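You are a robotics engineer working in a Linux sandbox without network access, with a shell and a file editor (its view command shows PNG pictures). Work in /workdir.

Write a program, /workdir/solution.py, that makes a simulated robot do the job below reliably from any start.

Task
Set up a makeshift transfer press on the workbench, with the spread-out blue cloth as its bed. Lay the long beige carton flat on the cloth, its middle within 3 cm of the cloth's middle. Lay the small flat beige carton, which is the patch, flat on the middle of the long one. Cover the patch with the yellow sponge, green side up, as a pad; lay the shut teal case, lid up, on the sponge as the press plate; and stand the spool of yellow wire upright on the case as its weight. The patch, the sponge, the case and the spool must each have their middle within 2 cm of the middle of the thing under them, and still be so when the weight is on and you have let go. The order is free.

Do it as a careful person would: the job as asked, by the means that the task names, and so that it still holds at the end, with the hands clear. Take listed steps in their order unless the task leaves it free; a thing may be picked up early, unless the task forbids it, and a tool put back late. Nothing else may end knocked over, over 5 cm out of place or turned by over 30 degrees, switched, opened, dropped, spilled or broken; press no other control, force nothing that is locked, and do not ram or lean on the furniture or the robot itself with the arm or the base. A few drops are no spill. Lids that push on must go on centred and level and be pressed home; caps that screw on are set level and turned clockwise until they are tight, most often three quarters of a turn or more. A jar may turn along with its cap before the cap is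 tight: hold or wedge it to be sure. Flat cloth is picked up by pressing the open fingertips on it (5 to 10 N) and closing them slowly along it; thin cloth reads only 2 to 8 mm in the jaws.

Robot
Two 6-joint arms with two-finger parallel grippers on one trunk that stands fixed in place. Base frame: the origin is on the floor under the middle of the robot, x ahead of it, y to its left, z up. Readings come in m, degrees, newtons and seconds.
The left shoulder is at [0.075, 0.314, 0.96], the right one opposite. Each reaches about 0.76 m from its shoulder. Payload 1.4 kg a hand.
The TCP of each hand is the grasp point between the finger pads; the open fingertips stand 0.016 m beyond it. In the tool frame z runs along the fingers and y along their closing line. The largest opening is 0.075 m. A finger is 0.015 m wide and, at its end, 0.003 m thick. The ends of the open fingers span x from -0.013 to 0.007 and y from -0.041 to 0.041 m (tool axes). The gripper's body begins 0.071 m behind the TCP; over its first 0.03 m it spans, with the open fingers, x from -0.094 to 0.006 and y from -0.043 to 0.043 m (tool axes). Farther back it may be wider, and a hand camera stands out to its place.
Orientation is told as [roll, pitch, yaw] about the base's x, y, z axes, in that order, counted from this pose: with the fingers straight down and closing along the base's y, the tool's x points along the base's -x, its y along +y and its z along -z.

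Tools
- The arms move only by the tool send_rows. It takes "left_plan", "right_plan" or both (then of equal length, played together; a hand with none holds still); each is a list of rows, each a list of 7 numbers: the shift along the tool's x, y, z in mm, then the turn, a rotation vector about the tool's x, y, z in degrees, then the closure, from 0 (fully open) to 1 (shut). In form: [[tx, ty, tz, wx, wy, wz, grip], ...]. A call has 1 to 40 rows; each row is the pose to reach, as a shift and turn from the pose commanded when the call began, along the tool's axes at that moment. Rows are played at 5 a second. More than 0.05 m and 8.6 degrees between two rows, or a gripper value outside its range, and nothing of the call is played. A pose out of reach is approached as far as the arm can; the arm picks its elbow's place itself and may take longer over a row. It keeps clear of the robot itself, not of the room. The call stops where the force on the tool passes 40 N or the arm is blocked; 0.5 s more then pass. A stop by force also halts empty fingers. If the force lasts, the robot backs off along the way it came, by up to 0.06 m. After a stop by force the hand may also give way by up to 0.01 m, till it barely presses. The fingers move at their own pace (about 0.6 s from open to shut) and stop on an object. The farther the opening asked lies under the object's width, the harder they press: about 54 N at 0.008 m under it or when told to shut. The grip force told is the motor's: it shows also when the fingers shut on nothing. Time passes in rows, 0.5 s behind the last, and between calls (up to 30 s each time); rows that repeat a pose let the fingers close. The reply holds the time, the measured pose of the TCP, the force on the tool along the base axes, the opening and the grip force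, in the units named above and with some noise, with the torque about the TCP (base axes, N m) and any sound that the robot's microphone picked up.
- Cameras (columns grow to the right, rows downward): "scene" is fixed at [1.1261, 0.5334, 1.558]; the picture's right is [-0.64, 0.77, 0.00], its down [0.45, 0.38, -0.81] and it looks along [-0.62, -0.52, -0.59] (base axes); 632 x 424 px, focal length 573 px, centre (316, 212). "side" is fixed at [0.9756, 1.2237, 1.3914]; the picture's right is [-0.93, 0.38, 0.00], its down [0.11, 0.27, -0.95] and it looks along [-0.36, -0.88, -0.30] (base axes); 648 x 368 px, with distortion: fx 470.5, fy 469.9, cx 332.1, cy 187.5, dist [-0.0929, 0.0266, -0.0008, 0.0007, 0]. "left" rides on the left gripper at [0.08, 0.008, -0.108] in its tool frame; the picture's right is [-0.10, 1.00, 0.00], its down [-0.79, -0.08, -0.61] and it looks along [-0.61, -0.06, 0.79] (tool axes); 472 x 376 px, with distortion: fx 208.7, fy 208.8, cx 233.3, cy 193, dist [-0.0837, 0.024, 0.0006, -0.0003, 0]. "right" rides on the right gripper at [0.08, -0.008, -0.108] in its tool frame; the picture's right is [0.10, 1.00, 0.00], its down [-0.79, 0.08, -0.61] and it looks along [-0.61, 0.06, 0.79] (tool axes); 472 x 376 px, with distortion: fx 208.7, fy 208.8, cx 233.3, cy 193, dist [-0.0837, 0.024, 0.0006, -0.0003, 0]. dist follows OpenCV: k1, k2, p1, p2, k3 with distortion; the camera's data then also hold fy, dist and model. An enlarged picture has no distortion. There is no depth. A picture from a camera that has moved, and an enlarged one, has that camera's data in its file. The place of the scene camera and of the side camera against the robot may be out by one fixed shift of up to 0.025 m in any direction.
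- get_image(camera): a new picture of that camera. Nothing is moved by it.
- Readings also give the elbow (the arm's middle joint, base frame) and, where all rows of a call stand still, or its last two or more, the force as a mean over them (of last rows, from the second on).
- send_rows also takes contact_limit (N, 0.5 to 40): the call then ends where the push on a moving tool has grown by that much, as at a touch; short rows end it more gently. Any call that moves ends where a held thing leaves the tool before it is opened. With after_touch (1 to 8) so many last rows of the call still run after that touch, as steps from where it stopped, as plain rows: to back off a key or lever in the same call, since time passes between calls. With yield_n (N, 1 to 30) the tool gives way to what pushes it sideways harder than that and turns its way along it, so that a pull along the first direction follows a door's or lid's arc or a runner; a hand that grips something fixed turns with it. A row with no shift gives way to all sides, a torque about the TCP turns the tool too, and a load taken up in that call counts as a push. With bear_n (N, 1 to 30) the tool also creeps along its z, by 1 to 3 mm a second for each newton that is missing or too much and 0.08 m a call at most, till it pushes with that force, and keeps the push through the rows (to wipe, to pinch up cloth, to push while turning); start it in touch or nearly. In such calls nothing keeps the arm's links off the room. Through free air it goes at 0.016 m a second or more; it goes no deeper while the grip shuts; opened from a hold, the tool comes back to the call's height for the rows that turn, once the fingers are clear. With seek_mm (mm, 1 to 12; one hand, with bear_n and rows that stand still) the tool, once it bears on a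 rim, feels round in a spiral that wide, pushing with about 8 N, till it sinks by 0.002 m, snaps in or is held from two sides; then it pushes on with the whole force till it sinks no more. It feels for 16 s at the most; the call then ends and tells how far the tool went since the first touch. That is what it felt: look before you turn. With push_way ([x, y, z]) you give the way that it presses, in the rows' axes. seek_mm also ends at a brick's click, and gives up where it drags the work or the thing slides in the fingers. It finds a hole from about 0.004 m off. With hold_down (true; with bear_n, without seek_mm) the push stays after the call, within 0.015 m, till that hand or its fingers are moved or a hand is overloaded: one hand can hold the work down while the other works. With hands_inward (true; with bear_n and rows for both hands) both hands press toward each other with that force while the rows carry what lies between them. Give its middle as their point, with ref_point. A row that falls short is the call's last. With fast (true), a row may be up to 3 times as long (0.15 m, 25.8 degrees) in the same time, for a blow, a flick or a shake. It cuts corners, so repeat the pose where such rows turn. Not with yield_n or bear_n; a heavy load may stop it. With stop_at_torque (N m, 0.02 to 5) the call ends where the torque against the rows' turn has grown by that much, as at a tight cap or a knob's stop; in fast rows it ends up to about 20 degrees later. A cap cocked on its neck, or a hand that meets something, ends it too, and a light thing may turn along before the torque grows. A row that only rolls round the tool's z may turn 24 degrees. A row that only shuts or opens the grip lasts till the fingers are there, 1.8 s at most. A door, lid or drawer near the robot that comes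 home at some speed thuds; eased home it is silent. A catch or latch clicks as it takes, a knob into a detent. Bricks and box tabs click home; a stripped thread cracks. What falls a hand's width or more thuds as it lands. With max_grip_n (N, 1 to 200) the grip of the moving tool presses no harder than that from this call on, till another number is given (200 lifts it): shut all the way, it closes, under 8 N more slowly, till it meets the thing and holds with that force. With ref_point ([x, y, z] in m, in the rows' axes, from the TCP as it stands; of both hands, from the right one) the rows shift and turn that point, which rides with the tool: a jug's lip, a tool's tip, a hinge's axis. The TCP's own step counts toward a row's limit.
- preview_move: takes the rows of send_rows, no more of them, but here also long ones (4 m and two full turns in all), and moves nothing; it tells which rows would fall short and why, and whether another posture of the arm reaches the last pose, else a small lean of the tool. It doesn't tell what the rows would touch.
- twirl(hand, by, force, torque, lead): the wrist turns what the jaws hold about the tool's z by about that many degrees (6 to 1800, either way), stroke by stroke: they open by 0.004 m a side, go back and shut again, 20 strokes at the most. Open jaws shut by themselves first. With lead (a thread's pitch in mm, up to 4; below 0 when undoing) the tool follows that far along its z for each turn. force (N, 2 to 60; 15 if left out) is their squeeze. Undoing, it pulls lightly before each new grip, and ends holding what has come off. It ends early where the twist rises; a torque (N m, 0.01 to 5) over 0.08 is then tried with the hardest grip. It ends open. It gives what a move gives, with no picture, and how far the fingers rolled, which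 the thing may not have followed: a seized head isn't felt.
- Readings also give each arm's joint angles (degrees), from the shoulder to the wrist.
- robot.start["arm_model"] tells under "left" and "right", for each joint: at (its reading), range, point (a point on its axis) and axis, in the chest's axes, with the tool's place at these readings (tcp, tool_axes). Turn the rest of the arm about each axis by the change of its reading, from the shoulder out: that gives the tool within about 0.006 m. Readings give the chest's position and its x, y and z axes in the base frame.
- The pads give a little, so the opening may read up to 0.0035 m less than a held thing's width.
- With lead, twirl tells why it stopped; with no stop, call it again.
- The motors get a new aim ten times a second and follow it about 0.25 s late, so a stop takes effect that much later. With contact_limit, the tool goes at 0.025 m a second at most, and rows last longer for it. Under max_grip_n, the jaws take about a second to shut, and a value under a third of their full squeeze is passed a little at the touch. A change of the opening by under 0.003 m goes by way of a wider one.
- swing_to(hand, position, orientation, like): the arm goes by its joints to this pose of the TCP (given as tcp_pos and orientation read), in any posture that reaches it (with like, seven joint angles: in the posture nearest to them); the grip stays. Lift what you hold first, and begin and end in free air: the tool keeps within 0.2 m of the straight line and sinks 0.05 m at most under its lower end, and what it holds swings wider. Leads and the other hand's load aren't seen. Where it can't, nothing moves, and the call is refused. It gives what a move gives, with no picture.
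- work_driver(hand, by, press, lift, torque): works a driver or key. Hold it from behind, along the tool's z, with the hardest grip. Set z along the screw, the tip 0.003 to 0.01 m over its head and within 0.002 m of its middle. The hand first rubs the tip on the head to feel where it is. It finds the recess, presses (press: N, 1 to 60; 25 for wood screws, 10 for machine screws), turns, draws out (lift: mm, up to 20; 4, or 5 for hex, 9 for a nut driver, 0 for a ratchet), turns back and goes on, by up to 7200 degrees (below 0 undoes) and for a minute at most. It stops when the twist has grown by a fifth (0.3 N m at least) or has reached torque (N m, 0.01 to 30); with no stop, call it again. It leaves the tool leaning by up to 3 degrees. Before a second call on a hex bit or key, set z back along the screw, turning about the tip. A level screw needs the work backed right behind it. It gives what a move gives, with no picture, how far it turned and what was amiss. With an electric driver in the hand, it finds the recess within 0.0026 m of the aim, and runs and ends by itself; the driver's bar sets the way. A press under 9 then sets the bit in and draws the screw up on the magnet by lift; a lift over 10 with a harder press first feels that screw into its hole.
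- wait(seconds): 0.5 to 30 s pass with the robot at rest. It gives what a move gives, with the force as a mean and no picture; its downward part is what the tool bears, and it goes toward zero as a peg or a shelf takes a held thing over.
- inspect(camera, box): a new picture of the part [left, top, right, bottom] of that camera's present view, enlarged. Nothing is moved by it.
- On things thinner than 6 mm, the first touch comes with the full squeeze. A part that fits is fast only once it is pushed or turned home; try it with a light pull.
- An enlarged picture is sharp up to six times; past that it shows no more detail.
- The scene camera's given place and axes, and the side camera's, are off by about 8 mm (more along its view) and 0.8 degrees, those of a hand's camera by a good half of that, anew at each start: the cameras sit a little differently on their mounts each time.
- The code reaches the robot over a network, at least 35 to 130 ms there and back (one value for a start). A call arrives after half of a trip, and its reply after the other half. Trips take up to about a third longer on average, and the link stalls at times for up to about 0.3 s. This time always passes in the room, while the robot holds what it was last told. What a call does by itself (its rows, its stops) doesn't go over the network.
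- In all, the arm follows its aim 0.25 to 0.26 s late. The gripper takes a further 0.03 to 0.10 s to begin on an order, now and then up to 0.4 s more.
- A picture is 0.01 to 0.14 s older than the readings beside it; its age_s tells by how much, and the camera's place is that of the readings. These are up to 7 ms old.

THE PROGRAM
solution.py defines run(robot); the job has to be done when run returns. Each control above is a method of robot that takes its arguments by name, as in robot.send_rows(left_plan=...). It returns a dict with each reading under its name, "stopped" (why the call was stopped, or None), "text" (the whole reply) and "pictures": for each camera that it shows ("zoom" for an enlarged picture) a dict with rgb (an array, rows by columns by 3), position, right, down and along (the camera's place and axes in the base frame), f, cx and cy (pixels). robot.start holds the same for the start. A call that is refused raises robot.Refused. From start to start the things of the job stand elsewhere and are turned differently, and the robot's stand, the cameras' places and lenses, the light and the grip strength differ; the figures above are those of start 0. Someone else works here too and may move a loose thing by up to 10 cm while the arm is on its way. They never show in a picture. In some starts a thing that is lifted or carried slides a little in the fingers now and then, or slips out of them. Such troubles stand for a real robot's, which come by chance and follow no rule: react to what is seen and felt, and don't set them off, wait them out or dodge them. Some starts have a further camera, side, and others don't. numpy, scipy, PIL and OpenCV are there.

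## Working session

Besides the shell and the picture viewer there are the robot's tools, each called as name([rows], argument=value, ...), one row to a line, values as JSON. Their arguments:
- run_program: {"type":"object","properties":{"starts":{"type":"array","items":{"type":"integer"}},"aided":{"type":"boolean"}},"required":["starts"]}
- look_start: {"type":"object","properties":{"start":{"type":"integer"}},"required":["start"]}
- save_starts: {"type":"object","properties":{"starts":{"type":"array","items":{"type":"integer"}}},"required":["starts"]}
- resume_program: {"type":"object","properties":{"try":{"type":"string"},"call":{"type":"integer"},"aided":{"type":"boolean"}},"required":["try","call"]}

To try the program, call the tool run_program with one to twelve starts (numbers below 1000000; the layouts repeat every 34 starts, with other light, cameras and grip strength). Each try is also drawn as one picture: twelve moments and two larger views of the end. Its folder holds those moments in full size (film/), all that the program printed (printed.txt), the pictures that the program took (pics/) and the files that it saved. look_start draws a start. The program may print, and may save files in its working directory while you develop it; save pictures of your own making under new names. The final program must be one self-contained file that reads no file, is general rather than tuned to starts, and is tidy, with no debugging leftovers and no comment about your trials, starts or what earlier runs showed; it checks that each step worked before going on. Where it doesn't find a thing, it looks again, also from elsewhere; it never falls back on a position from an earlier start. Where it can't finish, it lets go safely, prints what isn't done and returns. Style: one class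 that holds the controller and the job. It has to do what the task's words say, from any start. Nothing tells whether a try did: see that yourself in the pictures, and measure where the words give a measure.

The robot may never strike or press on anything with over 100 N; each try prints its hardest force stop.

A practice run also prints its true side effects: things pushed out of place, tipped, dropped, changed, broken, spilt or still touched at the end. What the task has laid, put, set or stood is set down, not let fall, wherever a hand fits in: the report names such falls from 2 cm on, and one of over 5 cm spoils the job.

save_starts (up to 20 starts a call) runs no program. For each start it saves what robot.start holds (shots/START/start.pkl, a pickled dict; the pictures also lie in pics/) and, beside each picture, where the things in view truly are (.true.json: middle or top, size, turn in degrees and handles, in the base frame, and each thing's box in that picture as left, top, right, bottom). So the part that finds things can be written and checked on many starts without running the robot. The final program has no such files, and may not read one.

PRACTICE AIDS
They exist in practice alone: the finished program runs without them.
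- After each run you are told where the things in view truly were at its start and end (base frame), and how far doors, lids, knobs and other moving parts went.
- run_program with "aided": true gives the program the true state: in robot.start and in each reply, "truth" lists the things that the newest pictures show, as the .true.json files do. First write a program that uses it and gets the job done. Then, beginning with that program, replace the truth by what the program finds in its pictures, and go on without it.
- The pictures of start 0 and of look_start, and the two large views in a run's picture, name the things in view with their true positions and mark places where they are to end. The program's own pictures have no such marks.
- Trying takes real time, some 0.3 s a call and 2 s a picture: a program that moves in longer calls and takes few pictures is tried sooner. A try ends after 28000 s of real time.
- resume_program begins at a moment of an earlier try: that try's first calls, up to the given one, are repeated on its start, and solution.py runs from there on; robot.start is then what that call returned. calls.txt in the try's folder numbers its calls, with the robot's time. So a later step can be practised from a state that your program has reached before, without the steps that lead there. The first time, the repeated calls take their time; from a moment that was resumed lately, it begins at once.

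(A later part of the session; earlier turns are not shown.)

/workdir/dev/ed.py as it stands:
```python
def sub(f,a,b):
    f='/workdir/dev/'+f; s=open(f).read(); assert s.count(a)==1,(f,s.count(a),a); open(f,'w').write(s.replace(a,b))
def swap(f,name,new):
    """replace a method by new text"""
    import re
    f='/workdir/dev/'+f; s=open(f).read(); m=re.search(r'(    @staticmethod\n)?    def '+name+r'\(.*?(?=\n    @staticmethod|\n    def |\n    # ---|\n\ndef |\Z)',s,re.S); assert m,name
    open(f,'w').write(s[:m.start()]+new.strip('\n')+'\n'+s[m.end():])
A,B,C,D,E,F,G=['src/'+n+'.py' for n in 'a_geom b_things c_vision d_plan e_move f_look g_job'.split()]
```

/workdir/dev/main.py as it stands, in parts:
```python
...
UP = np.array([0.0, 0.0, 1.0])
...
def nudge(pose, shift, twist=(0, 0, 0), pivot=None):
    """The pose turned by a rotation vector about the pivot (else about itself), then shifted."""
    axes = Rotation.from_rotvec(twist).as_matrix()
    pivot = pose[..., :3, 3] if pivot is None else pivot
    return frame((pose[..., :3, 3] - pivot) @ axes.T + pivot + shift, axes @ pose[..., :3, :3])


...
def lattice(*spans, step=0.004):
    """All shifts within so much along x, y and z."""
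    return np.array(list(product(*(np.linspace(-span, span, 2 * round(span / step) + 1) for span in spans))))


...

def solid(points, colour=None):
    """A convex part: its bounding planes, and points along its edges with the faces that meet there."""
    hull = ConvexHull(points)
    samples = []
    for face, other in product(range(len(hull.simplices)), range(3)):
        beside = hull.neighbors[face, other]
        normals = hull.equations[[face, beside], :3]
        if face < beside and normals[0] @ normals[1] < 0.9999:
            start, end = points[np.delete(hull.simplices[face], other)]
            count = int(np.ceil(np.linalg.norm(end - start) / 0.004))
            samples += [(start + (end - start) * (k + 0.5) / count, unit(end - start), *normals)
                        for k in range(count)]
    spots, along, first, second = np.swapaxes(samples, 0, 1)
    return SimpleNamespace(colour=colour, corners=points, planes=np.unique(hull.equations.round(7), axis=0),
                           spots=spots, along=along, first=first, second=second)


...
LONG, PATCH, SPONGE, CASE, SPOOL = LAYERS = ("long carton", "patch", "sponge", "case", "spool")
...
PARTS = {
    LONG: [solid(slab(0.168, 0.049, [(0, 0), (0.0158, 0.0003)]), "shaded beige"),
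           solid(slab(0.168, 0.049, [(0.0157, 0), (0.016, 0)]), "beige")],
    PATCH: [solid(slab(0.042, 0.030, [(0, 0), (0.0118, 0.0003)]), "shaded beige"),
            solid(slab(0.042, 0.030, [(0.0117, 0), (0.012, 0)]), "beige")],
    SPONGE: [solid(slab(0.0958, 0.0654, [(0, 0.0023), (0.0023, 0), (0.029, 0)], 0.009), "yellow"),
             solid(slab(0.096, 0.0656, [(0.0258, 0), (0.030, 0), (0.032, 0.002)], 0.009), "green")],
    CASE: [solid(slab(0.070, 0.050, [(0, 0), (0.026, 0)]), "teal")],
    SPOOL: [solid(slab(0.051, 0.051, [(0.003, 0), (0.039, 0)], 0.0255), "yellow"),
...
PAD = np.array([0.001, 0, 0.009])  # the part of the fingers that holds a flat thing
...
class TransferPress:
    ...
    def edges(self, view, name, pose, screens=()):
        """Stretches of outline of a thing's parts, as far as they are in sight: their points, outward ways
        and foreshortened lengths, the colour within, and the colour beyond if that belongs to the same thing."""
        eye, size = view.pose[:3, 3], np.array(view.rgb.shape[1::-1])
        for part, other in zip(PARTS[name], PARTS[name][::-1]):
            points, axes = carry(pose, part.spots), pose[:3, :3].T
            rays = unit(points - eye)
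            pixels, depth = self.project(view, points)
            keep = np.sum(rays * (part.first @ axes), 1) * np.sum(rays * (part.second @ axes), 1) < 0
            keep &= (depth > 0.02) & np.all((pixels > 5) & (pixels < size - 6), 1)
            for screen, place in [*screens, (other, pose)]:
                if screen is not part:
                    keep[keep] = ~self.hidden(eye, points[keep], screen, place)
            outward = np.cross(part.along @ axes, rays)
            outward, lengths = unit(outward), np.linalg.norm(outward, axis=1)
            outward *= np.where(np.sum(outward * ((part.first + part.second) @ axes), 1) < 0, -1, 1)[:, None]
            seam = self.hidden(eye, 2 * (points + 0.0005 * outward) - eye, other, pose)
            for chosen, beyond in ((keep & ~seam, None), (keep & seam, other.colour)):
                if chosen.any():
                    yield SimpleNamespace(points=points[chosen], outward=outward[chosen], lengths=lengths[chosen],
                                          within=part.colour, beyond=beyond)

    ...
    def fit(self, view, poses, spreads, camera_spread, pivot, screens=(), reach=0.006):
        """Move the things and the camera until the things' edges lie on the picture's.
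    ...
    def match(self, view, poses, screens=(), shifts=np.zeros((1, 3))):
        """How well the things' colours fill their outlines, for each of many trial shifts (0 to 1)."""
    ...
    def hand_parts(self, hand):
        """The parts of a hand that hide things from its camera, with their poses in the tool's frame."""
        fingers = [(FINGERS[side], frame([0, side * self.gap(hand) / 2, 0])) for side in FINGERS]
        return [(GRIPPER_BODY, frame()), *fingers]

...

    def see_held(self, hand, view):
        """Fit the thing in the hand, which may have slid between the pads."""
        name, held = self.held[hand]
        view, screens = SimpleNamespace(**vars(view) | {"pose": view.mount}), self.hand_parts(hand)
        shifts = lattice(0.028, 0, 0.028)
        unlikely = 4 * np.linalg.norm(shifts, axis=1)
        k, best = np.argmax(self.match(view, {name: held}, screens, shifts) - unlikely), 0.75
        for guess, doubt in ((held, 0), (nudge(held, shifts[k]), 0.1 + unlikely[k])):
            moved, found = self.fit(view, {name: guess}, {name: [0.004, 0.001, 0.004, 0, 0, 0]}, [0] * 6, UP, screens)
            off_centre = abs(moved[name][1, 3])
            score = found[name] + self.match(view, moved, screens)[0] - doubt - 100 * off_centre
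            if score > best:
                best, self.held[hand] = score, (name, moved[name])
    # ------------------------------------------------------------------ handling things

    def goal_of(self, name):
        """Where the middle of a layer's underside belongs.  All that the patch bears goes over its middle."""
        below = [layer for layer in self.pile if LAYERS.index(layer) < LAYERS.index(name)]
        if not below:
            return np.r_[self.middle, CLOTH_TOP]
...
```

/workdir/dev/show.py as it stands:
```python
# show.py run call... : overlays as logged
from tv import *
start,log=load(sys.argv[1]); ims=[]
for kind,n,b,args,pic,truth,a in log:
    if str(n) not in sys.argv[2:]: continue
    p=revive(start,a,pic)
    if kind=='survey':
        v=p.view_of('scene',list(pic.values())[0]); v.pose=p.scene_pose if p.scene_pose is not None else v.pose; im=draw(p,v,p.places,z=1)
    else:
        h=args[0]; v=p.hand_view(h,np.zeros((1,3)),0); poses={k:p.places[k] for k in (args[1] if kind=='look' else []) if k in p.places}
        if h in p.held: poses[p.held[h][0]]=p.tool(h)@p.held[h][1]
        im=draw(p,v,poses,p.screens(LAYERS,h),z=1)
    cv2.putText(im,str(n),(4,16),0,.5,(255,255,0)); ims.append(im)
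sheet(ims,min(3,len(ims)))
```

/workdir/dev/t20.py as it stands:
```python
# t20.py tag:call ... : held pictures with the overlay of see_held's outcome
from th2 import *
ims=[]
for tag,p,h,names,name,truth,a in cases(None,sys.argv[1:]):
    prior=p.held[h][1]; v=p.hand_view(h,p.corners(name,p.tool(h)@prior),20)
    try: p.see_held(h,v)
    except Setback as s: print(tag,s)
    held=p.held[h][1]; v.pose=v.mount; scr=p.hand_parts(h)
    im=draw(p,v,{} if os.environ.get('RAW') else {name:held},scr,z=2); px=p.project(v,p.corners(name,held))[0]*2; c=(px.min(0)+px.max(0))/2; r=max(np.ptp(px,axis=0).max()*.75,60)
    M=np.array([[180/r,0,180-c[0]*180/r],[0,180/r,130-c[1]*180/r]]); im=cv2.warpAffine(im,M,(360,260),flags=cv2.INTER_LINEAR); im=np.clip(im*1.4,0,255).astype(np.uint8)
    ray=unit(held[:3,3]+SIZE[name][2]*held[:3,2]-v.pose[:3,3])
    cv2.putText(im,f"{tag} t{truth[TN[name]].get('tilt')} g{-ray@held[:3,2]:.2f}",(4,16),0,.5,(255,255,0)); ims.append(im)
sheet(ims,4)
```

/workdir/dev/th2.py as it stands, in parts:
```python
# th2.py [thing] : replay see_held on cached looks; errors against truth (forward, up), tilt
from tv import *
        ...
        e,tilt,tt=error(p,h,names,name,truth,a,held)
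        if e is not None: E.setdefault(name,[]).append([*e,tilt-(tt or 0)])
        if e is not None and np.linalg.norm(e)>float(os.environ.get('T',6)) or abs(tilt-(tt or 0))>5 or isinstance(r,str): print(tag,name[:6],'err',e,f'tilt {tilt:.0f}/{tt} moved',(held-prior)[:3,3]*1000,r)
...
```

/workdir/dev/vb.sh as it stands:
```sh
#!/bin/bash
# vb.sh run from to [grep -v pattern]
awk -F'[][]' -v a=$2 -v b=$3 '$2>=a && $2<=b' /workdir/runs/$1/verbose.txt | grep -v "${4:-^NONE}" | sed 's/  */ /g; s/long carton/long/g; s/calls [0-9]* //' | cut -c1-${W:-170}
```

View /workdir/dev/v.png

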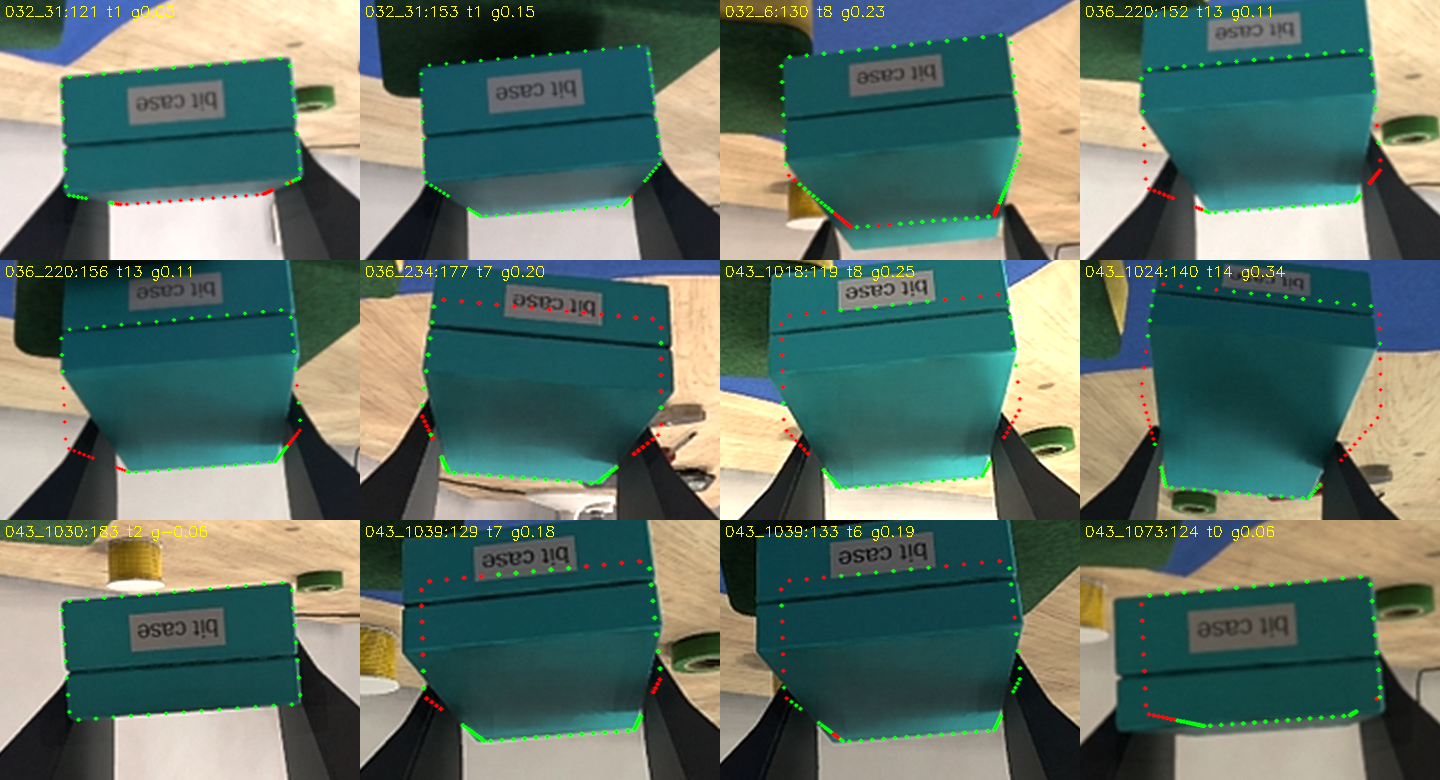

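```bash
cd /workdir/dev; cat > p1.py <<'E'
from ed import *
sub(A,'''def solid(points, colour=None):
    """A convex part: its bounding planes, and points along its edges with the faces that meet there."""''','''def solid(points, colour=None, gloss=0.0):
    """A convex part: its bounding planes, and points along its edges with the faces that meet there.  Seen at an
    angle whose sine is under `gloss`, a face mirrors the room and does not show its colour."""''')
sub(A,'''    return SimpleNamespace(colour=colour, corners=points, planes=np.unique(hull.equations.round(7), axis=0),''','''    return SimpleNamespace(colour=colour, gloss=gloss, planes=np.unique(hull.equations.round(7), axis=0),''')
sub(B,'''(0.026, 0)]), "teal")]''','''(0.026, 0)]), "teal", gloss=0.14)]''')
sub(C,'''            keep = np.sum(rays * (part.first @ axes), 1) * np.sum(rays * (part.second @ axes), 1) < 0
''','''            keep = np.not_equal(*(np.sum(rays * (face @ axes), 1) < -part.gloss for face in (part.first, part.second)))
''')
swap(F,'see_held','''
    def see_held(self, hand, view):
        """Fit the thing in the hand, which may have slid or tipped between the pads."""
        name, held = self.held[hand]
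        view, screens = SimpleNamespace(**vars(view) | {"pose": view.mount}), self.hand_parts(hand)
        shifts, guesses, best = lattice(0.028, 0, 0.028), [held], 0.75
        for tip in (0, -7, 7, -14, 14):
            tipped = nudge(held, 0, np.radians([0, tip, 0]), PAD)
            scores = self.match(view, {name: tipped}, screens, shifts) - 4 * np.linalg.norm(shifts, axis=1)
            guesses.append(nudge(tipped, shifts[scores.argmax()]))
        for guess in guesses:
            moved, found = self.fit(view, {name: guess}, {name: [0.004, 0.001, 0.004, 0, PS, 0]}, [0] * 6, UP, screens)
            change = moved[name] - held
            doubt = DS * np.linalg.norm(change[:3, 3]) + DT * np.linalg.norm(change[:3, 2]) + 100 * abs(moved[name][1, 3])
            score = found[name] + self.match(view, moved, screens)[0] - doubt
            if score > best:
                best, self.held[hand] = score, (name, moved[name])
        return best
''')
E
python p1.py; grep -n "\.corners\b" src/*.py | grep -v self.corners; cat > mk.sh <<'E'
#!/bin/bash
# main.py only, with tunables from the environment
cd /workdir/dev; cat src/[a-g]_*.py > main.py; echo "
import os
for _k,_d in dict($1).items(): globals()[_k]=float(os.environ.get(_k,_d))
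if 'GL' in os.environ: PARTS[CASE][0].gloss=float(os.environ['GL'])" >> main.py
E
chmod +x mk.sh; ./mk.sh "PS=.03,DS=8,DT=.6"; time python th2.py case
```

```text
032_31:153 case err [ 6.1 -0.  -0. ] tilt 0/1 moved [ 0.7  0.  -0.7] 1.9737503524826048
036_235:115 case err [ 2.3  1.1 -2.8] tilt 6/1 moved [ 4.1 -0.3 -0.2] 1.8534215975339539
037_221:166 case err [-0.  -0.8  2. ] tilt 7/1 moved [-1.6 -0.2 -0.7] 1.871853660879526
043_1030:183 case err [-6.3 -0.4  2.6] tilt 2/2 moved [-0.4  0.1 -2.7] 1.971673002506208
043_1030:188 case err [-7.6 -1.1  0. ] tilt 1/0 moved [-0.   0.  -0.2] 1.9639010899098834
case 130 median [ 0.3  0.2  0.  -0.2] rms [2.1 1.1 1.2 1.3]
real	0m22.004s
user	0m19.615s
sys	0m0.594s
```

```bash
cd /workdir/dev; sed -i "s/^        if e is not None: E.setdefault(name,\[\]).append(\[\*e,tilt-(tt or 0)\])/        if e is not None: E.setdefault(name,[]).append([*e,tilt-(tt or 0)])\n        if isinstance(r,float): S.setdefault(name,[]).append((round(r,2),tag))/; s/^    E={}/    E={}; S={}/" th2.py; cat >> th2.py <<'E'
    for name,s in S.items(): print(name,'scores',np.percentile([x for x,_ in s],[5,25,50]).round(2).tolist(),[(float(a),b) for a,b in sorted(s)[:6]])
E
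(for g in 0.08 0.2; do echo GL $g; GL=$g T=5 python th2.py case; done) > a.txt & (echo PS .015; PS=.015 T=5 python th2.py case;  echo DT 1.2; DT=1.2 T=5 python th2.py case) > b.txt; wait; cat a.txt b.txt | cut -c1-200
```

```text
GL 0.08
032_11:115 case err [-3.2  0.7 -4. ] tilt 7/2 moved [ 5.9 -0.4  2.1] 1.8225690057673183
032_11:119 case err [-1.  -0.3 -3.3] tilt 7/2 moved [ 3.5 -0.1  2.4] 1.8379847028846366
032_19:120 case err [-4.2  0.  -2.3] tilt 6/1 moved [ 3.1 -0.5 -1.7] 1.7911425520888793
032_19:124 case err [-0.9 -0.6 -2.5] tilt 7/1 moved [4.1 0.1 0.7] 1.7424851026359294
032_31:149 case err [ 2.5 -1.3 -2.8] tilt 6/1 moved [4.2 0.  0.5] 1.8237095982445612
032_31:153 case err [ 5.1  0.  -3.5] tilt 7/1 moved [4.4 0.1 0.7] 1.8773555224402934
032_33:174 case err [-0.7  0.3 -2.9] tilt 7/0 moved [ 2.9 -0.3  0. ] 1.8005550781878155
032_33:178 case err [-1.6 -0.4 -2.8] tilt 7/1 moved [ 4.4 -0.1  0.8] 1.736199192508792
032_50:146 case err [ 1.6  0.5 -3.8] tilt 8/1 moved [ 1.6 -0.3 -1.1] 1.7995218053304542
032_50:150 case err [-0.9 -0.5 -4.4] tilt 6/1 moved [ 3.6 -0.1  1.8] 1.7822161901374023
033_201:144 case err [ 1.3  1.  -2.7] tilt 7/1 moved [ 3.2 -0.3 -0.1] 1.7734659479374746
033_201:148 case err [ 0.4 -0.3 -3.1] tilt 7/0 moved [ 3.7 -0.1  1. ] 1.8059116568310518
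033_203:132 case err [-1.1  0.5 -2.9] tilt 7/1 moved [ 3.  -0.2 -2. ] 1.8281674872368676
033_203:137 case err [ 0.1 -0.1 -3.7] tilt 6/1 moved [ 3.9 -0.   1.7] 1.80017921350078
033_207:157 case err [-0.3 -1.1 -0.8] tilt 7/2 moved [ 2.1 -0.3 -1.8] 1.7903472812327736
033_207:161 case err [-1.5 -0.6 -2.7] tilt 6/0 moved [ 4.1 -0.1  0.8] 1.8423034508986316
033_208:122 case err [-1.1  0.1 -2.6] tilt 7/1 moved [ 4.3 -0.1  0.7] 1.839710752665039
033_212:128 case err [ 0.8  2.3 -4.6] tilt 6/3 moved [ 2.6 -0.5 -1. ] 1.776846918838543
033_212:133 case err [ 0.3 -0.1 -2.9] tilt 6/1 moved [ 3.8 -0.   1.2] 1.801114817883949
036_219:145 case err [-5.1 -1.4  1. ] tilt 1/1 moved [ 1.4 -0.2 -3.8] 1.8851890590660931
037_213:133 case err [ 4.3 -0.1 -2.7] tilt 2/1 moved [-0.4  0.4 -0.9] 1.8522468384449355
037_215:114 case err [-1.9 -1.1 -2. ] tilt 7/0 moved [ 3.  -0.4 -0.4] 1.7083970687505126
037_215:118 case err [-0.5 -1.  -3.4] tilt 7/1 moved [4.1 0.1 0.9] 1.7640442680711714
037_228:123 case err [-0.1  0.4 -4.4] tilt 7/2 moved [7.7 0.2 5.2] 1.766414007137869
043_1004:162 case err [ 0.4  1.3 -4.4] tilt 7/1 moved [ 4.5 -0.5 -3.7] 1.7614679880476687
043_1004:166 case err [-1.   0.1 -3. ] tilt 7/1 moved [ 4.2 -0.   1.5] 1.7968200855176846
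043_1030:183 case err [-6.3 -0.4  2.6] tilt 2/2 moved [-0.4  0.1 -2.7] 1.971673002506208
043_1030:188 case err [-7.6 -1.1  0. ] tilt 1/0 moved [-0.   0.  -0.2] 1.9639010899098834
043_1039:154 case err [ 2.1 -0.2 -3.8] tilt 8/1 moved [ 1.5 -0.2 -0.4] 1.8717800481914733
case 130 median [ 0.1  0.2 -0.5  0.1] rms [2.1 1.1 1.8 2.7]
case scores [1.65, 1.79, 1.86] [(1.56, '037_94:159'), (1.56, '043_1024:140'), (1.57, '036_230:180'), (1.61, '032_6:130'), (1.63, '036_240:146'), (1.63, '043_1018:119')]
GL 0.2
032_31:153 case err [5.4 0.1 0.1] tilt 1/1 moved [ 1.2  0.1 -1.2] 1.867730254125571
036_219:145 case err [-5.1 -1.4  1. ] tilt 1/1 moved [ 1.4 -0.2 -3.8] 1.8851890590660931
036_235:115 case err [3.1 1.2 4.2] tilt 6/1 moved [-2.8 -0.2 -3.2] 1.8755966430020192
036_235:120 case err [ 0.3 -1.2  3.4] tilt 6/1 moved [-3.1 -0.  -1.7] 1.8737799817609422
037_213:133 case err [ 4.3 -0.1 -2.7] tilt 2/1 moved [-0.4  0.4 -0.9] 1.8522468384449355
043_1030:183 case err [-6.3 -0.4  2.6] tilt 2/2 moved [-0.4  0.1 -2.7] 1.971673002506208
043_1030:188 case err [-7.6 -1.1  0. ] tilt 1/0 moved [-0.   0.  -0.2] 1.9639010899098834
case 130 median [ 0.3  0.2  0.2 -0.2] rms [2.1 1.1 1.1 1.4]
case scores [1.65, 1.82, 1.88] [(1.56, '037_94:159'), (1.56, '043_1024:140'), (1.57, '036_230:180'), (1.61, '032_6:130'), (1.63, '036_240:146'), (1.63, '043_1018:119')]
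PS .015
032_31:153 case err [ 6.1 -0.  -0. ] tilt 0/1 moved [ 0.7  0.  -0.6] 1.9740879270286624
036_219:145 case err [-5.1 -1.4  1. ] tilt 1/1 moved [ 1.4 -0.2 -3.8] 1.8856636834027563
043_1030:183 case err [-6.3 -0.4  2.6] tilt 2/2 moved [-0.3  0.1 -2.6] 1.9726676560835807
043_1030:188 case err [-7.6 -1.1 -0.1] tilt 0/0 moved [ 0.1  0.  -0.1] 1.9683186730890305
case 130 median [ 0.   0.2  0.1 -0.3] rms [2.  1.1 1.  1. ]
case scores [1.65, 1.83, 1.9] [(1.55, '037_94:159'), (1.56, '043_1024:140'), (1.57, '036_230:180'), (1.61, '032_6:130'), (1.63, '036_240:146'), (1.63, '043_1018:119')]
DT 1.2
032_31:153 case err [ 6.1 -0.  -0. ] tilt 0/1 moved [ 0.7  0.  -0.7] 1.9735642790442518
036_219:145 case err [-5.1 -1.4  1. ] tilt 1/1 moved [ 1.4 -0.2 -3.8] 1.8844654203599411
037_213:133 case err [ 4.3 -0.1 -2.7] tilt 2/1 moved [-0.4  0.4 -0.9] 1.8457913489329278
043_1030:183 case err [-6.3 -0.4  2.6] tilt 2/2 moved [-0.4  0.1 -2.7] 1.970460840740174
043_1030:188 case err [-7.6 -1.1  0. ] tilt 1/0 moved [-0.   0.  -0.2] 1.9615628539120817
case 130 median [ 0.2  0.2  0.1 -0.2] rms [2.1 1.1 1.  1. ]
case scores [1.57, 1.83, 1.9] [(1.42, '043_1024:140'), (1.52, '043_1024:144'), (1.53, '032_6:130'), (1.53, '036_220:152'), (1.54, '043_1018:119'), (1.55, '037_94:159')]
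```

```bash
cd /workdir/dev; (T=7 python th2.py patch; T=7 python th2.py spool) > a.txt & (T=7 python th2.py sponge; T=7 python th2.py "long carton") > b.txt; wait; cat a.txt b.txt | cut -c1-220
```

```text
032_17:60 patch err [ 6.8  1.4 -1.7] tilt 1/0 moved [ 1.3  0.1 -1.1] 1.5293645008016128
032_23:57 patch err [-1.3 -0.4 -1.5] tilt 13/1 moved [ 7.2 -0.6 -9.4] 1.1859263174568704
032_23:62 patch err [ 1.5 -1.4 -3.2] tilt 14/1 moved [ 7.8 -0.8 -7. ] 1.3207784218269345
032_6:61 patch err [ 0.5  0.7 -3.1] tilt 7/0 moved [ 2.6 -0.  -0.3] 1.679398337963019
033_209:74 patch err [-2.1  0.6 -1.7] tilt 8/1 moved [-0.2 -0.2  2.7] 1.525918854593085
033_210:53 patch err [ 0.1 -0.4 -2.5] tilt 9/2 moved [-0.6 -0.1  0.4] 1.6459381596039917
036_240:82 patch err [-0.1  0.1 -2.8] tilt 7/1 moved [ 4.8 -0.1 -3. ] 1.5968995052863406
037_221:67 patch err [18.8  1.  -1.7] tilt 3/1 moved [-2.2  1.2  2.8] 1.1477469372581368
037_221:72 patch err [18.2 -0.1 -3.3] tilt 2/0 moved [-0.8  0.3  0.1] 1.174291759151958
037_227:71 patch err [-0.5 -0.3 -3.5] tilt 14/2 moved [ 6.2 -0.1 -4.1] 1.3289887248720118
037_94:64 patch err [16.5 -1.6 -1.7] tilt 2/4 moved [-2.  -0.2  0.8] 1.4374507427110963
037_94:68 patch err [14.9 -2.1 -0. ] tilt 2/2 moved [ 0.3  0.  -1. ] 1.4309821701324599
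043_1004:93 patch err [ 6.7  1.3 -2.2] tilt 8/2 moved [ 3.9 -0.3 -3.6] 1.4582107417477899
043_1004:97 patch err [ 0.7  0.5 -2.2] tilt 7/1 moved [ 3.1  0.1 -1.7] 1.490915310643799
043_1006:67 patch err [ 3.6  1.9 -3.6] tilt 11/1 moved [2.1 0.2 0.9] 1.483222019657097
043_1024:310 patch err [ -2.7 -63.4  40.3] tilt 1/18 moved [ 1.6 -0.3  1.6] 0.8167728231478486
043_1024:314 patch err None tilt 0/17 moved [ 1.4  0.5 -0.4] 0.7622902591483849
043_1030:45 patch err None tilt 15/1 moved [ 4.1 -0.1 -2.3] 1.3642766295882467
043_1071:76 patch err [39.4  0.2 -5.5] tilt 5/0 moved [-13.3  -0.1  19.4] 1.3661912167265118
043_1071:80 patch err [37.8 -1.8 -3.1] tilt 7/1 moved [-12.5   0.7  19.8] 1.2952991279524873
patch 131 median [ 0.9  0.1 -0.6  0.4] rms [6.1 5.6 3.9 3.3]
patch scores [1.19, 1.41, 1.54] [(0.76, '043_1024:314'), (0.82, '043_1024:310'), (0.82, '043_1024:318'), (1.15, '037_221:67'), (1.17, '032_24:76'), (1.17, '037_221:72')]
032_13:152 spool err [ 3.6 -1.2 -3.7] tilt 7/1 moved [3.1 0.3 2.7] 1.2316401017596414
032_13:156 spool err [-0.4  0.3 -3.7] tilt 6/0 moved [ 2.9 -0.1 -0.1] 1.2672399399379113
032_17:165 spool err [ 0.  -0.2 -1. ] tilt 6/0 moved [ 0.8 -0.1 -1.4] 1.236119737128617
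032_31:177 spool err [-7.8  3.1  1.7] tilt 6/1 moved [-2.4  0.  -0.4] 1.603013560917582
032_31:181 spool err [-4.   0.2  2.5] tilt 5/0 moved [-1.6  0.  -1.3] 1.5571201105915382
032_6:157 spool err [-15.1 -11.1   7.2] tilt 2/0 moved [1.2 0.5 0.2] 1.4058265822762448
033_204:169 spool err [ 2.3 -0.6 -5.4] tilt 6/1 moved [ 3.   0.1 -0.8] 1.221751272009568
033_212:156 spool err [-7.8 -0.8  1.9] tilt 0/0 moved [ 2.6  0.4 -1.3] 1.8009486027471724
036_214:265 spool err [-7.5 -0.3  1.8] tilt 6/0 moved [ 1.5  1.3 -4.1] 1.1978899743537672
036_219:176 spool err [-0.1 -1.6 -4.5] tilt 7/1 moved [ 2.7 -0.   0.4] 1.2635740003368432
036_224:197 spool err [ 1.2 -1.8 -5.6] tilt 7/0 moved [4.7 0.4 3. ] 1.2199205649198017
036_224:201 spool err [ 0.1 -0.6 -6.2] tilt 7/1 moved [ 2.4 -0.1  1.3] 1.2847169327842156
036_226:201 spool err [ 4.4 -5.6 -1.9] tilt 1/1 moved [1.6 0.3 3.3] 1.3580005200842822
036_235:142 spool err [-9.1  4.3 -2.3] tilt 6/0 moved [ 4.2  0.  -0.6] 1.4293960140267572
036_235:146 spool err [-3.1 -0.1 -2.7] tilt 7/1 moved [ 3.1  0.1 -1.4] 1.4252781332367221
036_235:149 spool err [-3.2 -0.4 -2.9] tilt 6/1 moved [ 3.4  0.1 -1.8] 1.4405462855945992
037_213:180 spool err [ 7.9  0.  -2.6] tilt 1/1 moved [-2.1 -0.2 11.7] 1.23147653041396
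037_215:142 spool err [ 5.8 -5.8 -1.2] tilt 1/1 moved [-1.6  0.2  4. ] 1.3020623850013802
037_216:148 spool err [-5.1  1.8 -3.1] tilt 6/1 moved [5.7 0.2 0.9] 1.393183067233415
037_217:151 spool err [ 3.2 -2.8 -3.5] tilt 8/1 moved [ 2.5  0.  -0.6] 1.2908319889439488
037_217:155 spool err [-0.2 -0.8 -3.2] tilt 6/1 moved [ 2.7 -0.   0.3] 1.2984026752884408
spool 115 median [-0.6 -0.6 -1.1  0. ] rms [3.3 1.9 2.1 2.4]
spool scores [1.18, 1.27, 1.35] [(0.94, '033_207:189'), (0.96, '033_207:185'), (1.15, '036_213:225'), (1.15, '043_1007:175'), (1.17, '036_225:183'), (1.17, '043_1007:179')]
032_31:91 sponge err [-7.8  0.5  2.2] tilt 3/None moved [0.7 0.  3. ] 1.9190337867755587
033_212:103 sponge err [-7.9  0.7  0. ] tilt 2/None moved [2.1 0.3 2.8] 1.881564768033651
036_226:147 sponge err [ 8.9 -4.1 -2.3] tilt 1/None moved [0.8 0.4 1.6] 1.9085886865620862
043_1024:114 sponge err [-2.7  1.1  4.4] tilt 7/None moved [-9.4  0.3 -4. ] 1.6680704247158376
043_1024:118 sponge err [-0.3 -0.5  3.8] tilt 7/None moved [-5.3 -0.  -0.4] 1.7657372133066496
043_1092:99 sponge err [-3.9  1.5  4.3] tilt 7/None moved [-7.7 -0.2 -2.4] 1.7260048026191137
sponge 119 median [-0.5 -0.5 -1.3  1.2] rms [2.5 1.1 1.7 1.8]
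sponge scores [1.46, 1.83, 1.89] [(1.18, '033_204:111'), (1.21, '033_207:136'), (1.23, '032_50:125'), (1.24, '032_50:121'), (1.28, '033_204:116'), (1.3, '033_207:132')]
032_24:33 long c err None tilt 13/7 moved [15.2  0.1  7.3] 1.5060027846844248
032_27:36 long c err None tilt 14/1 moved [16.8 -1.  10. ] 1.2646864631978565
032_31:27 long c err None tilt 7/1 moved [ 7.9 -2.2  3.7] 1.2564261741223404
033_203:30 long c err None tilt 13/0 moved [14.9 -2.9 11.2] 1.0070911620452594
033_205:41 long c err None tilt 7/1 moved [ 8.3 -0.3  6. ] 1.4631115708645175
036_235:27 long c err None tilt 14/1 moved [15.5 -1.9 10. ] 1.2376558102549384
037_213:52 long c err None tilt 8/1 moved [6.2 1.3 3.3] 1.5768271138328127
037_213:55 long c err None tilt 7/1 moved [9.  0.1 5.6] 1.4899475295028992
037_77:34 long c err None tilt 9/1 moved [11.5 -0.   5.4] 1.6219561336587034
037_94:34 long c err None tilt 7/0 moved [ 5.9 -1.8  5.9] 1.4918327697866287
037_94:37 long c err None tilt 7/0 moved [ 8.9 -0.2  4.8] 1.4170624360210442
043_1000:66 long c err None tilt 14/1 moved [16.6 -2.6 11.3] 1.0765269824084114
043_1004:50 long c err None tilt 7/1 moved [9.7 0.  1.7] 1.592267088011278
long carton scores [1.11, 1.48, 1.56] [(0.91, '033_212:29'), (0.99, '043_1006:33'), (1.01, '033_203:30'), (1.02, '033_201:27'), (1.04, '043_1000:69'), (1.06, '043_1071:28')]
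```

```bash
cd /workdir/dev; cat > p2.py <<'E'
from ed import *
swap(F,'see_held','''
    def see_held(self, hand, view):
        """Fit the thing in the hand, which may have slid between the pads; the heavy case may also have tipped."""
        name, held = self.held[hand]
        view, screens = SimpleNamespace(**vars(view) | {"pose": view.mount}), self.hand_parts(hand)
        shifts, guesses, best = lattice(0.028, 0, 0.028), [held], 0.75
        for tip in (0, -7, 7, -14, 14) if name == CASE else (0,):
            tipped = nudge(held, 0, np.radians([0, tip, 0]), PAD)
            scores = self.match(view, {name: tipped}, screens, shifts) - 4 * np.linalg.norm(shifts, axis=1)
            guesses.append(nudge(tipped, shifts[scores.argmax()]))
        spreads = {name: [0.004, 0.001, 0.004, 0, 0.015 * (name == CASE), 0]}
        for guess in guesses:
            moved, found = self.fit(view, {name: guess}, spreads, [0] * 6, UP, screens)
            _, _, tipping, sliding = np.linalg.norm(moved[name] - held, axis=0)
            doubt = DT * tipping + DS * sliding + 100 * abs(moved[name][1, 3])
            score = found[name] + self.match(view, moved, screens)[0] - doubt
            if score > best:
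                best, self.held[hand] = score, (name, moved[name])
        return best
''')
E
python p2.py; ./mk.sh "DS=10,DT=.8"; python t20.py 037_221:67 037_94:64 043_1071:76 032_23:57 032_17:60 033_201:89 043_1004:93 037_227:71; cp v.png v2.png; python show.py 037_start221 67 72; cp v.png m0.png;  python show.py 043_start1071 76 80; python - <<'E'
import cv2,numpy as np
a,b,c=[cv2.imread(f'/workdir/dev/{n}.png') for n in ('v2','m0','v')]
w=max(a.shape[1],b.shape[1]); pad=lambda i:np.pad(i,((0,0),(0,w-i.shape[1]),(0,0)))
cv2.imwrite('/workdir/dev/v.png',np.vstack([pad(a),pad(b),pad(c)]))
E
```

```text
(no output)
```

View /workdir/dev/v.png

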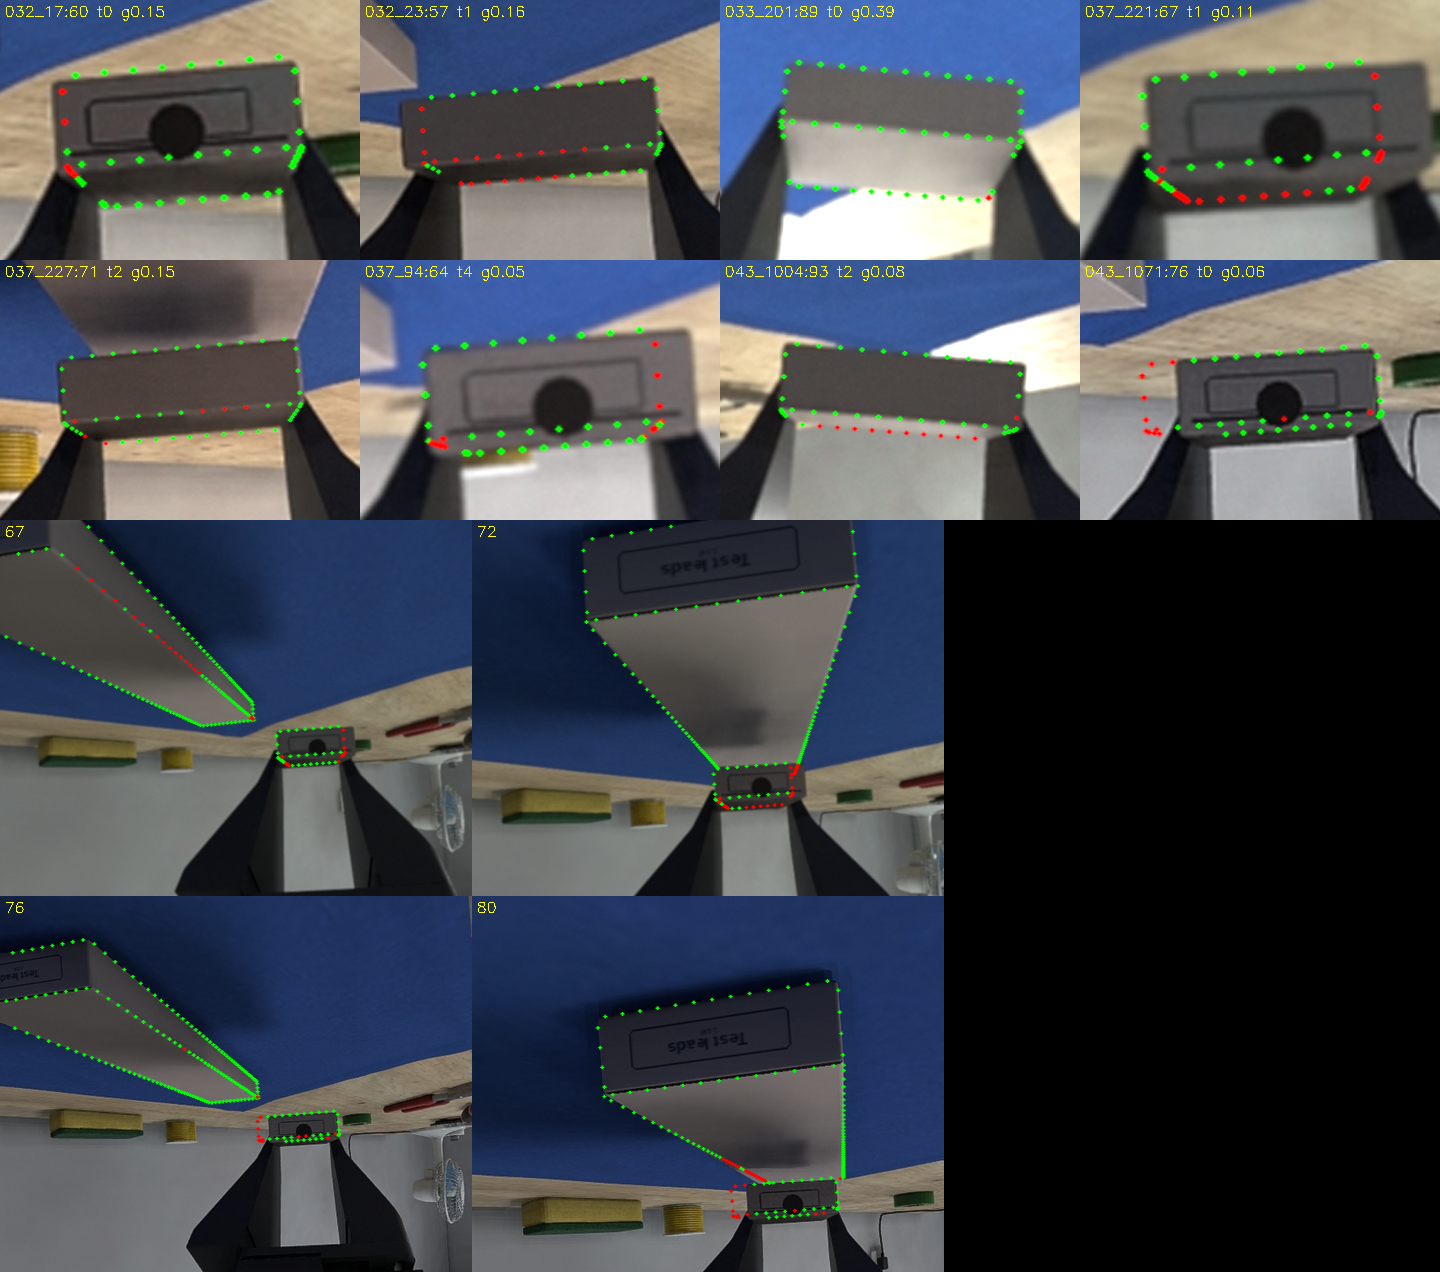

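```bash
cd /workdir/dev; W=150 ./vb.sh 037_start221 48 68 'travel\|sponge\|case\|spool'; echo; W=150 ./vb.sh 037_start94 46 65 'travel\|sponge\|case\|spool'; echo; W=150 ./vb.sh 043_start1071 56 77 'travel\|sponge\|case\|spool'
```

```text
[54] survey [566.1 -55.3] [0.575, -0.069, 0.903] ['long']
[54] patch [539.3 164.9 900. ] y133 t0.0 TRUE [551. 149. 906.] y-47 t0
[54] long [566.9 -54.8 906. ] y-33 t0.0 TRUE [579. -68. 913.] y147 t0
[54] == move ['patch'] clock 76.6 real 92
[54] == pick ['patch'] clock 76.6 real 92
[54] grip left (0.0, 10) 0.0748 0.1
[57] look left True err [-15.2 21.8 -3.1] [ 0.9 2.3 -0.9] {'patch': 0.95}
[57] patch [539.3 164.9 900. ] y131 t0.0 TRUE [551. 149. 906.] y-47 t0
[58] glide left [526.6 173.1 942. ] y147 t49.0 miss [-2.3 0.1 -0.7] slack 144 F [-0.4, 1.0, 1.7] gap 0.0748
[60] look left True err [-20.5 24.5 -2.8] [ 0.9 2.5 -1. ] {'patch': 0.73}
[60] patch [539.3 164.9 900. ] y130 t0.0 TRUE [551. 149. 906.] y-47 t0
[61] grip left (np.float64(0.1),) 0.0678 0.1
[62] glide left [533.8 167.6 918.3] y154 t49.0 miss [ 0.9 -1. 0.9] slack 147 F [-6.2, 3.7, 3.6] gap 0.0678
[63] grip left (1.0, 15) 0.0313 11.5
[64] glide left [535.2 166.4 954.4] y154 t49.5 miss [-0.6 -0.2 -5.1] slack 132 F [-1.0, -0.5, -3.2] gap 0.0313
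[64] == put ['left', True] clock 97.8 real 107
[67] look left True err [-11.1 18.3 -5.5] [ 0.5 2.6 -0.5] {'long': 0.9}
[67] long [566.9 -54.8 906. ] y-34 t0.0 TRUE [579. -68. 913.] y147 t0
[67] held patch 0.64 [ 9.6 1.2 19.5] [607.3 13.1 959.7] y144 t1.0 TRUE [603. 10. 967.] y-43 t1

[50] survey [ 458. -154.1] [0.474, -0.169, 0.903] ['long']
[50] patch [613.9 54. 900. ] y88 t0.0 TRUE [628. 37. 906.] y269 t0
[50] long [ 461. -153.8 906. ] y-45 t0.0 TRUE [ 476. -167. 913.] y136 t0
[50] == move ['patch'] clock 79.7 real 86
[50] == pick ['patch'] clock 79.7 real 87
[50] grip left (0.0, 10) 0.0749 0.1
[53] look left True err [-17.8 26.1 1.5] [ 0.7 2. -0.9] {'patch': 0.92}
[53] patch [613.9 54. 900. ] y86 t0.0 TRUE [628. 37. 906.] y269 t0
[54] glide left [608.4 69. 942. ] y110 t52.0 miss [ 1.3 0.6 -2.1] slack 5 F [-13.2, 4.6, -2.2] gap 0.0749
[56] look left True err [-17.6 31.6 -1.5] [ 1. 1.5 -1.3] {'patch': 0.94}
[56] patch [613.9 54. 900. ] y85 t0.0 TRUE [628. 37. 906.] y269 t0
[57] grip left (np.float64(0.1),) 0.0679 0.0
[59] glide left [611.8 60.3 917.6] y109 t54.0 miss [ 1. -1.3 0.7] slack 8 F [-9.0, 2.8, 0.4] gap 0.0679
[60] grip left (1.0, 15) 0.0301 15.5
[61] glide left [608.1 59.1 953.4] y107 t55.1 miss [-3.5 0.5 -5.3] slack 3 F [-4.4, 1.2, -1.3] gap 0.0301
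[61] == put ['left', True] clock 102.2 real 102
[64] look left True err [-14.9 20.5 -8. ] [ 0.3 2. -0.3] {'long': 0.91}
[64] long [ 461. -153.8 906. ] y-45 t0.0 TRUE [ 476. -167. 913.] y136 t0
[64] held patch 0.85 [ 9.7 -0.2 15.9] [501.8 -90.9 943.3] y131 t2.3 TRUE [507. -91. 950.] y-53 t4

[56] glide left [537.4 160.3 983.4] y144 t53.0 miss [ 0.6 -0.5 -3.9] slack 116 F [-0.9, 1.0, -3.7] gap 0.0748
[60] survey [563.8 -63.1] [0.574, -0.069, 0.903] ['long']
[60] patch [542.5 160.8 900. ] y141 t0.0 TRUE [554. 153. 906.] y-40 t0
[60] long [570.7 -60.7 906. ] y151 t0.0 TRUE [580. -66. 913.] y149 t0
[60] == move ['patch'] clock 93.2 real 95
[60] == pick ['patch'] clock 93.2 real 95
[60] grip left (0.0, 10) 0.0748 0.1
[63] look left True err [-16.5 11.5 -4.5] [ 0.7 1.5 -0.6] {'patch': 0.93}
[63] patch [542.5 160.8 900. ] y138 t0.0 TRUE [554. 153. 906.] y-40 t0
[64] glide left [528.1 165.5 942. ] y162 t49.0 miss [-1.7 1.9 -0.2] slack 144 F [0.6, -0.1, 3.2] gap 0.0748
[66] look left True err [-22.9 14.1 -1.2] [ 0.7 1. -0.7] {'patch': 0.67}
[66] patch [542.5 160.8 900. ] y-126 t0.0 TRUE [554. 153. 906.] y-40 t0
[66] grip left (0.0,) 0.0748 0.1
[70] glide left [536.4 163. 917.9] y160 t52.0 miss [ 2.1 -0.5 2.5] slack 152 F [-2.7, -0.8, 3.0] gap 0.0748
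[71] grip left (1.0, 15) 0.0304 14.7
[73] glide left [538.5 163. 955.4] y160 t52.7 miss [ 0.8 -1. -0.5] slack 137 F [0.7, 0.5, -2.6] gap 0.0304
[73] == put ['left', True] clock 117.2 real 115
[76] look left True err [-8. 11.7 -6.2] [ 1. 2.1 -1.1] {'long': 0.98}
[76] long [570.7 -60.7 906. ] y-32 t0.0 TRUE [580. -66. 913.] y149 t0
[76] held patch 0.75 [12.2 -1. 16.2] [602.6 11.7 958.7] y-125 t0.6 TRUE [598. 17. 967.] y-41 t0
```

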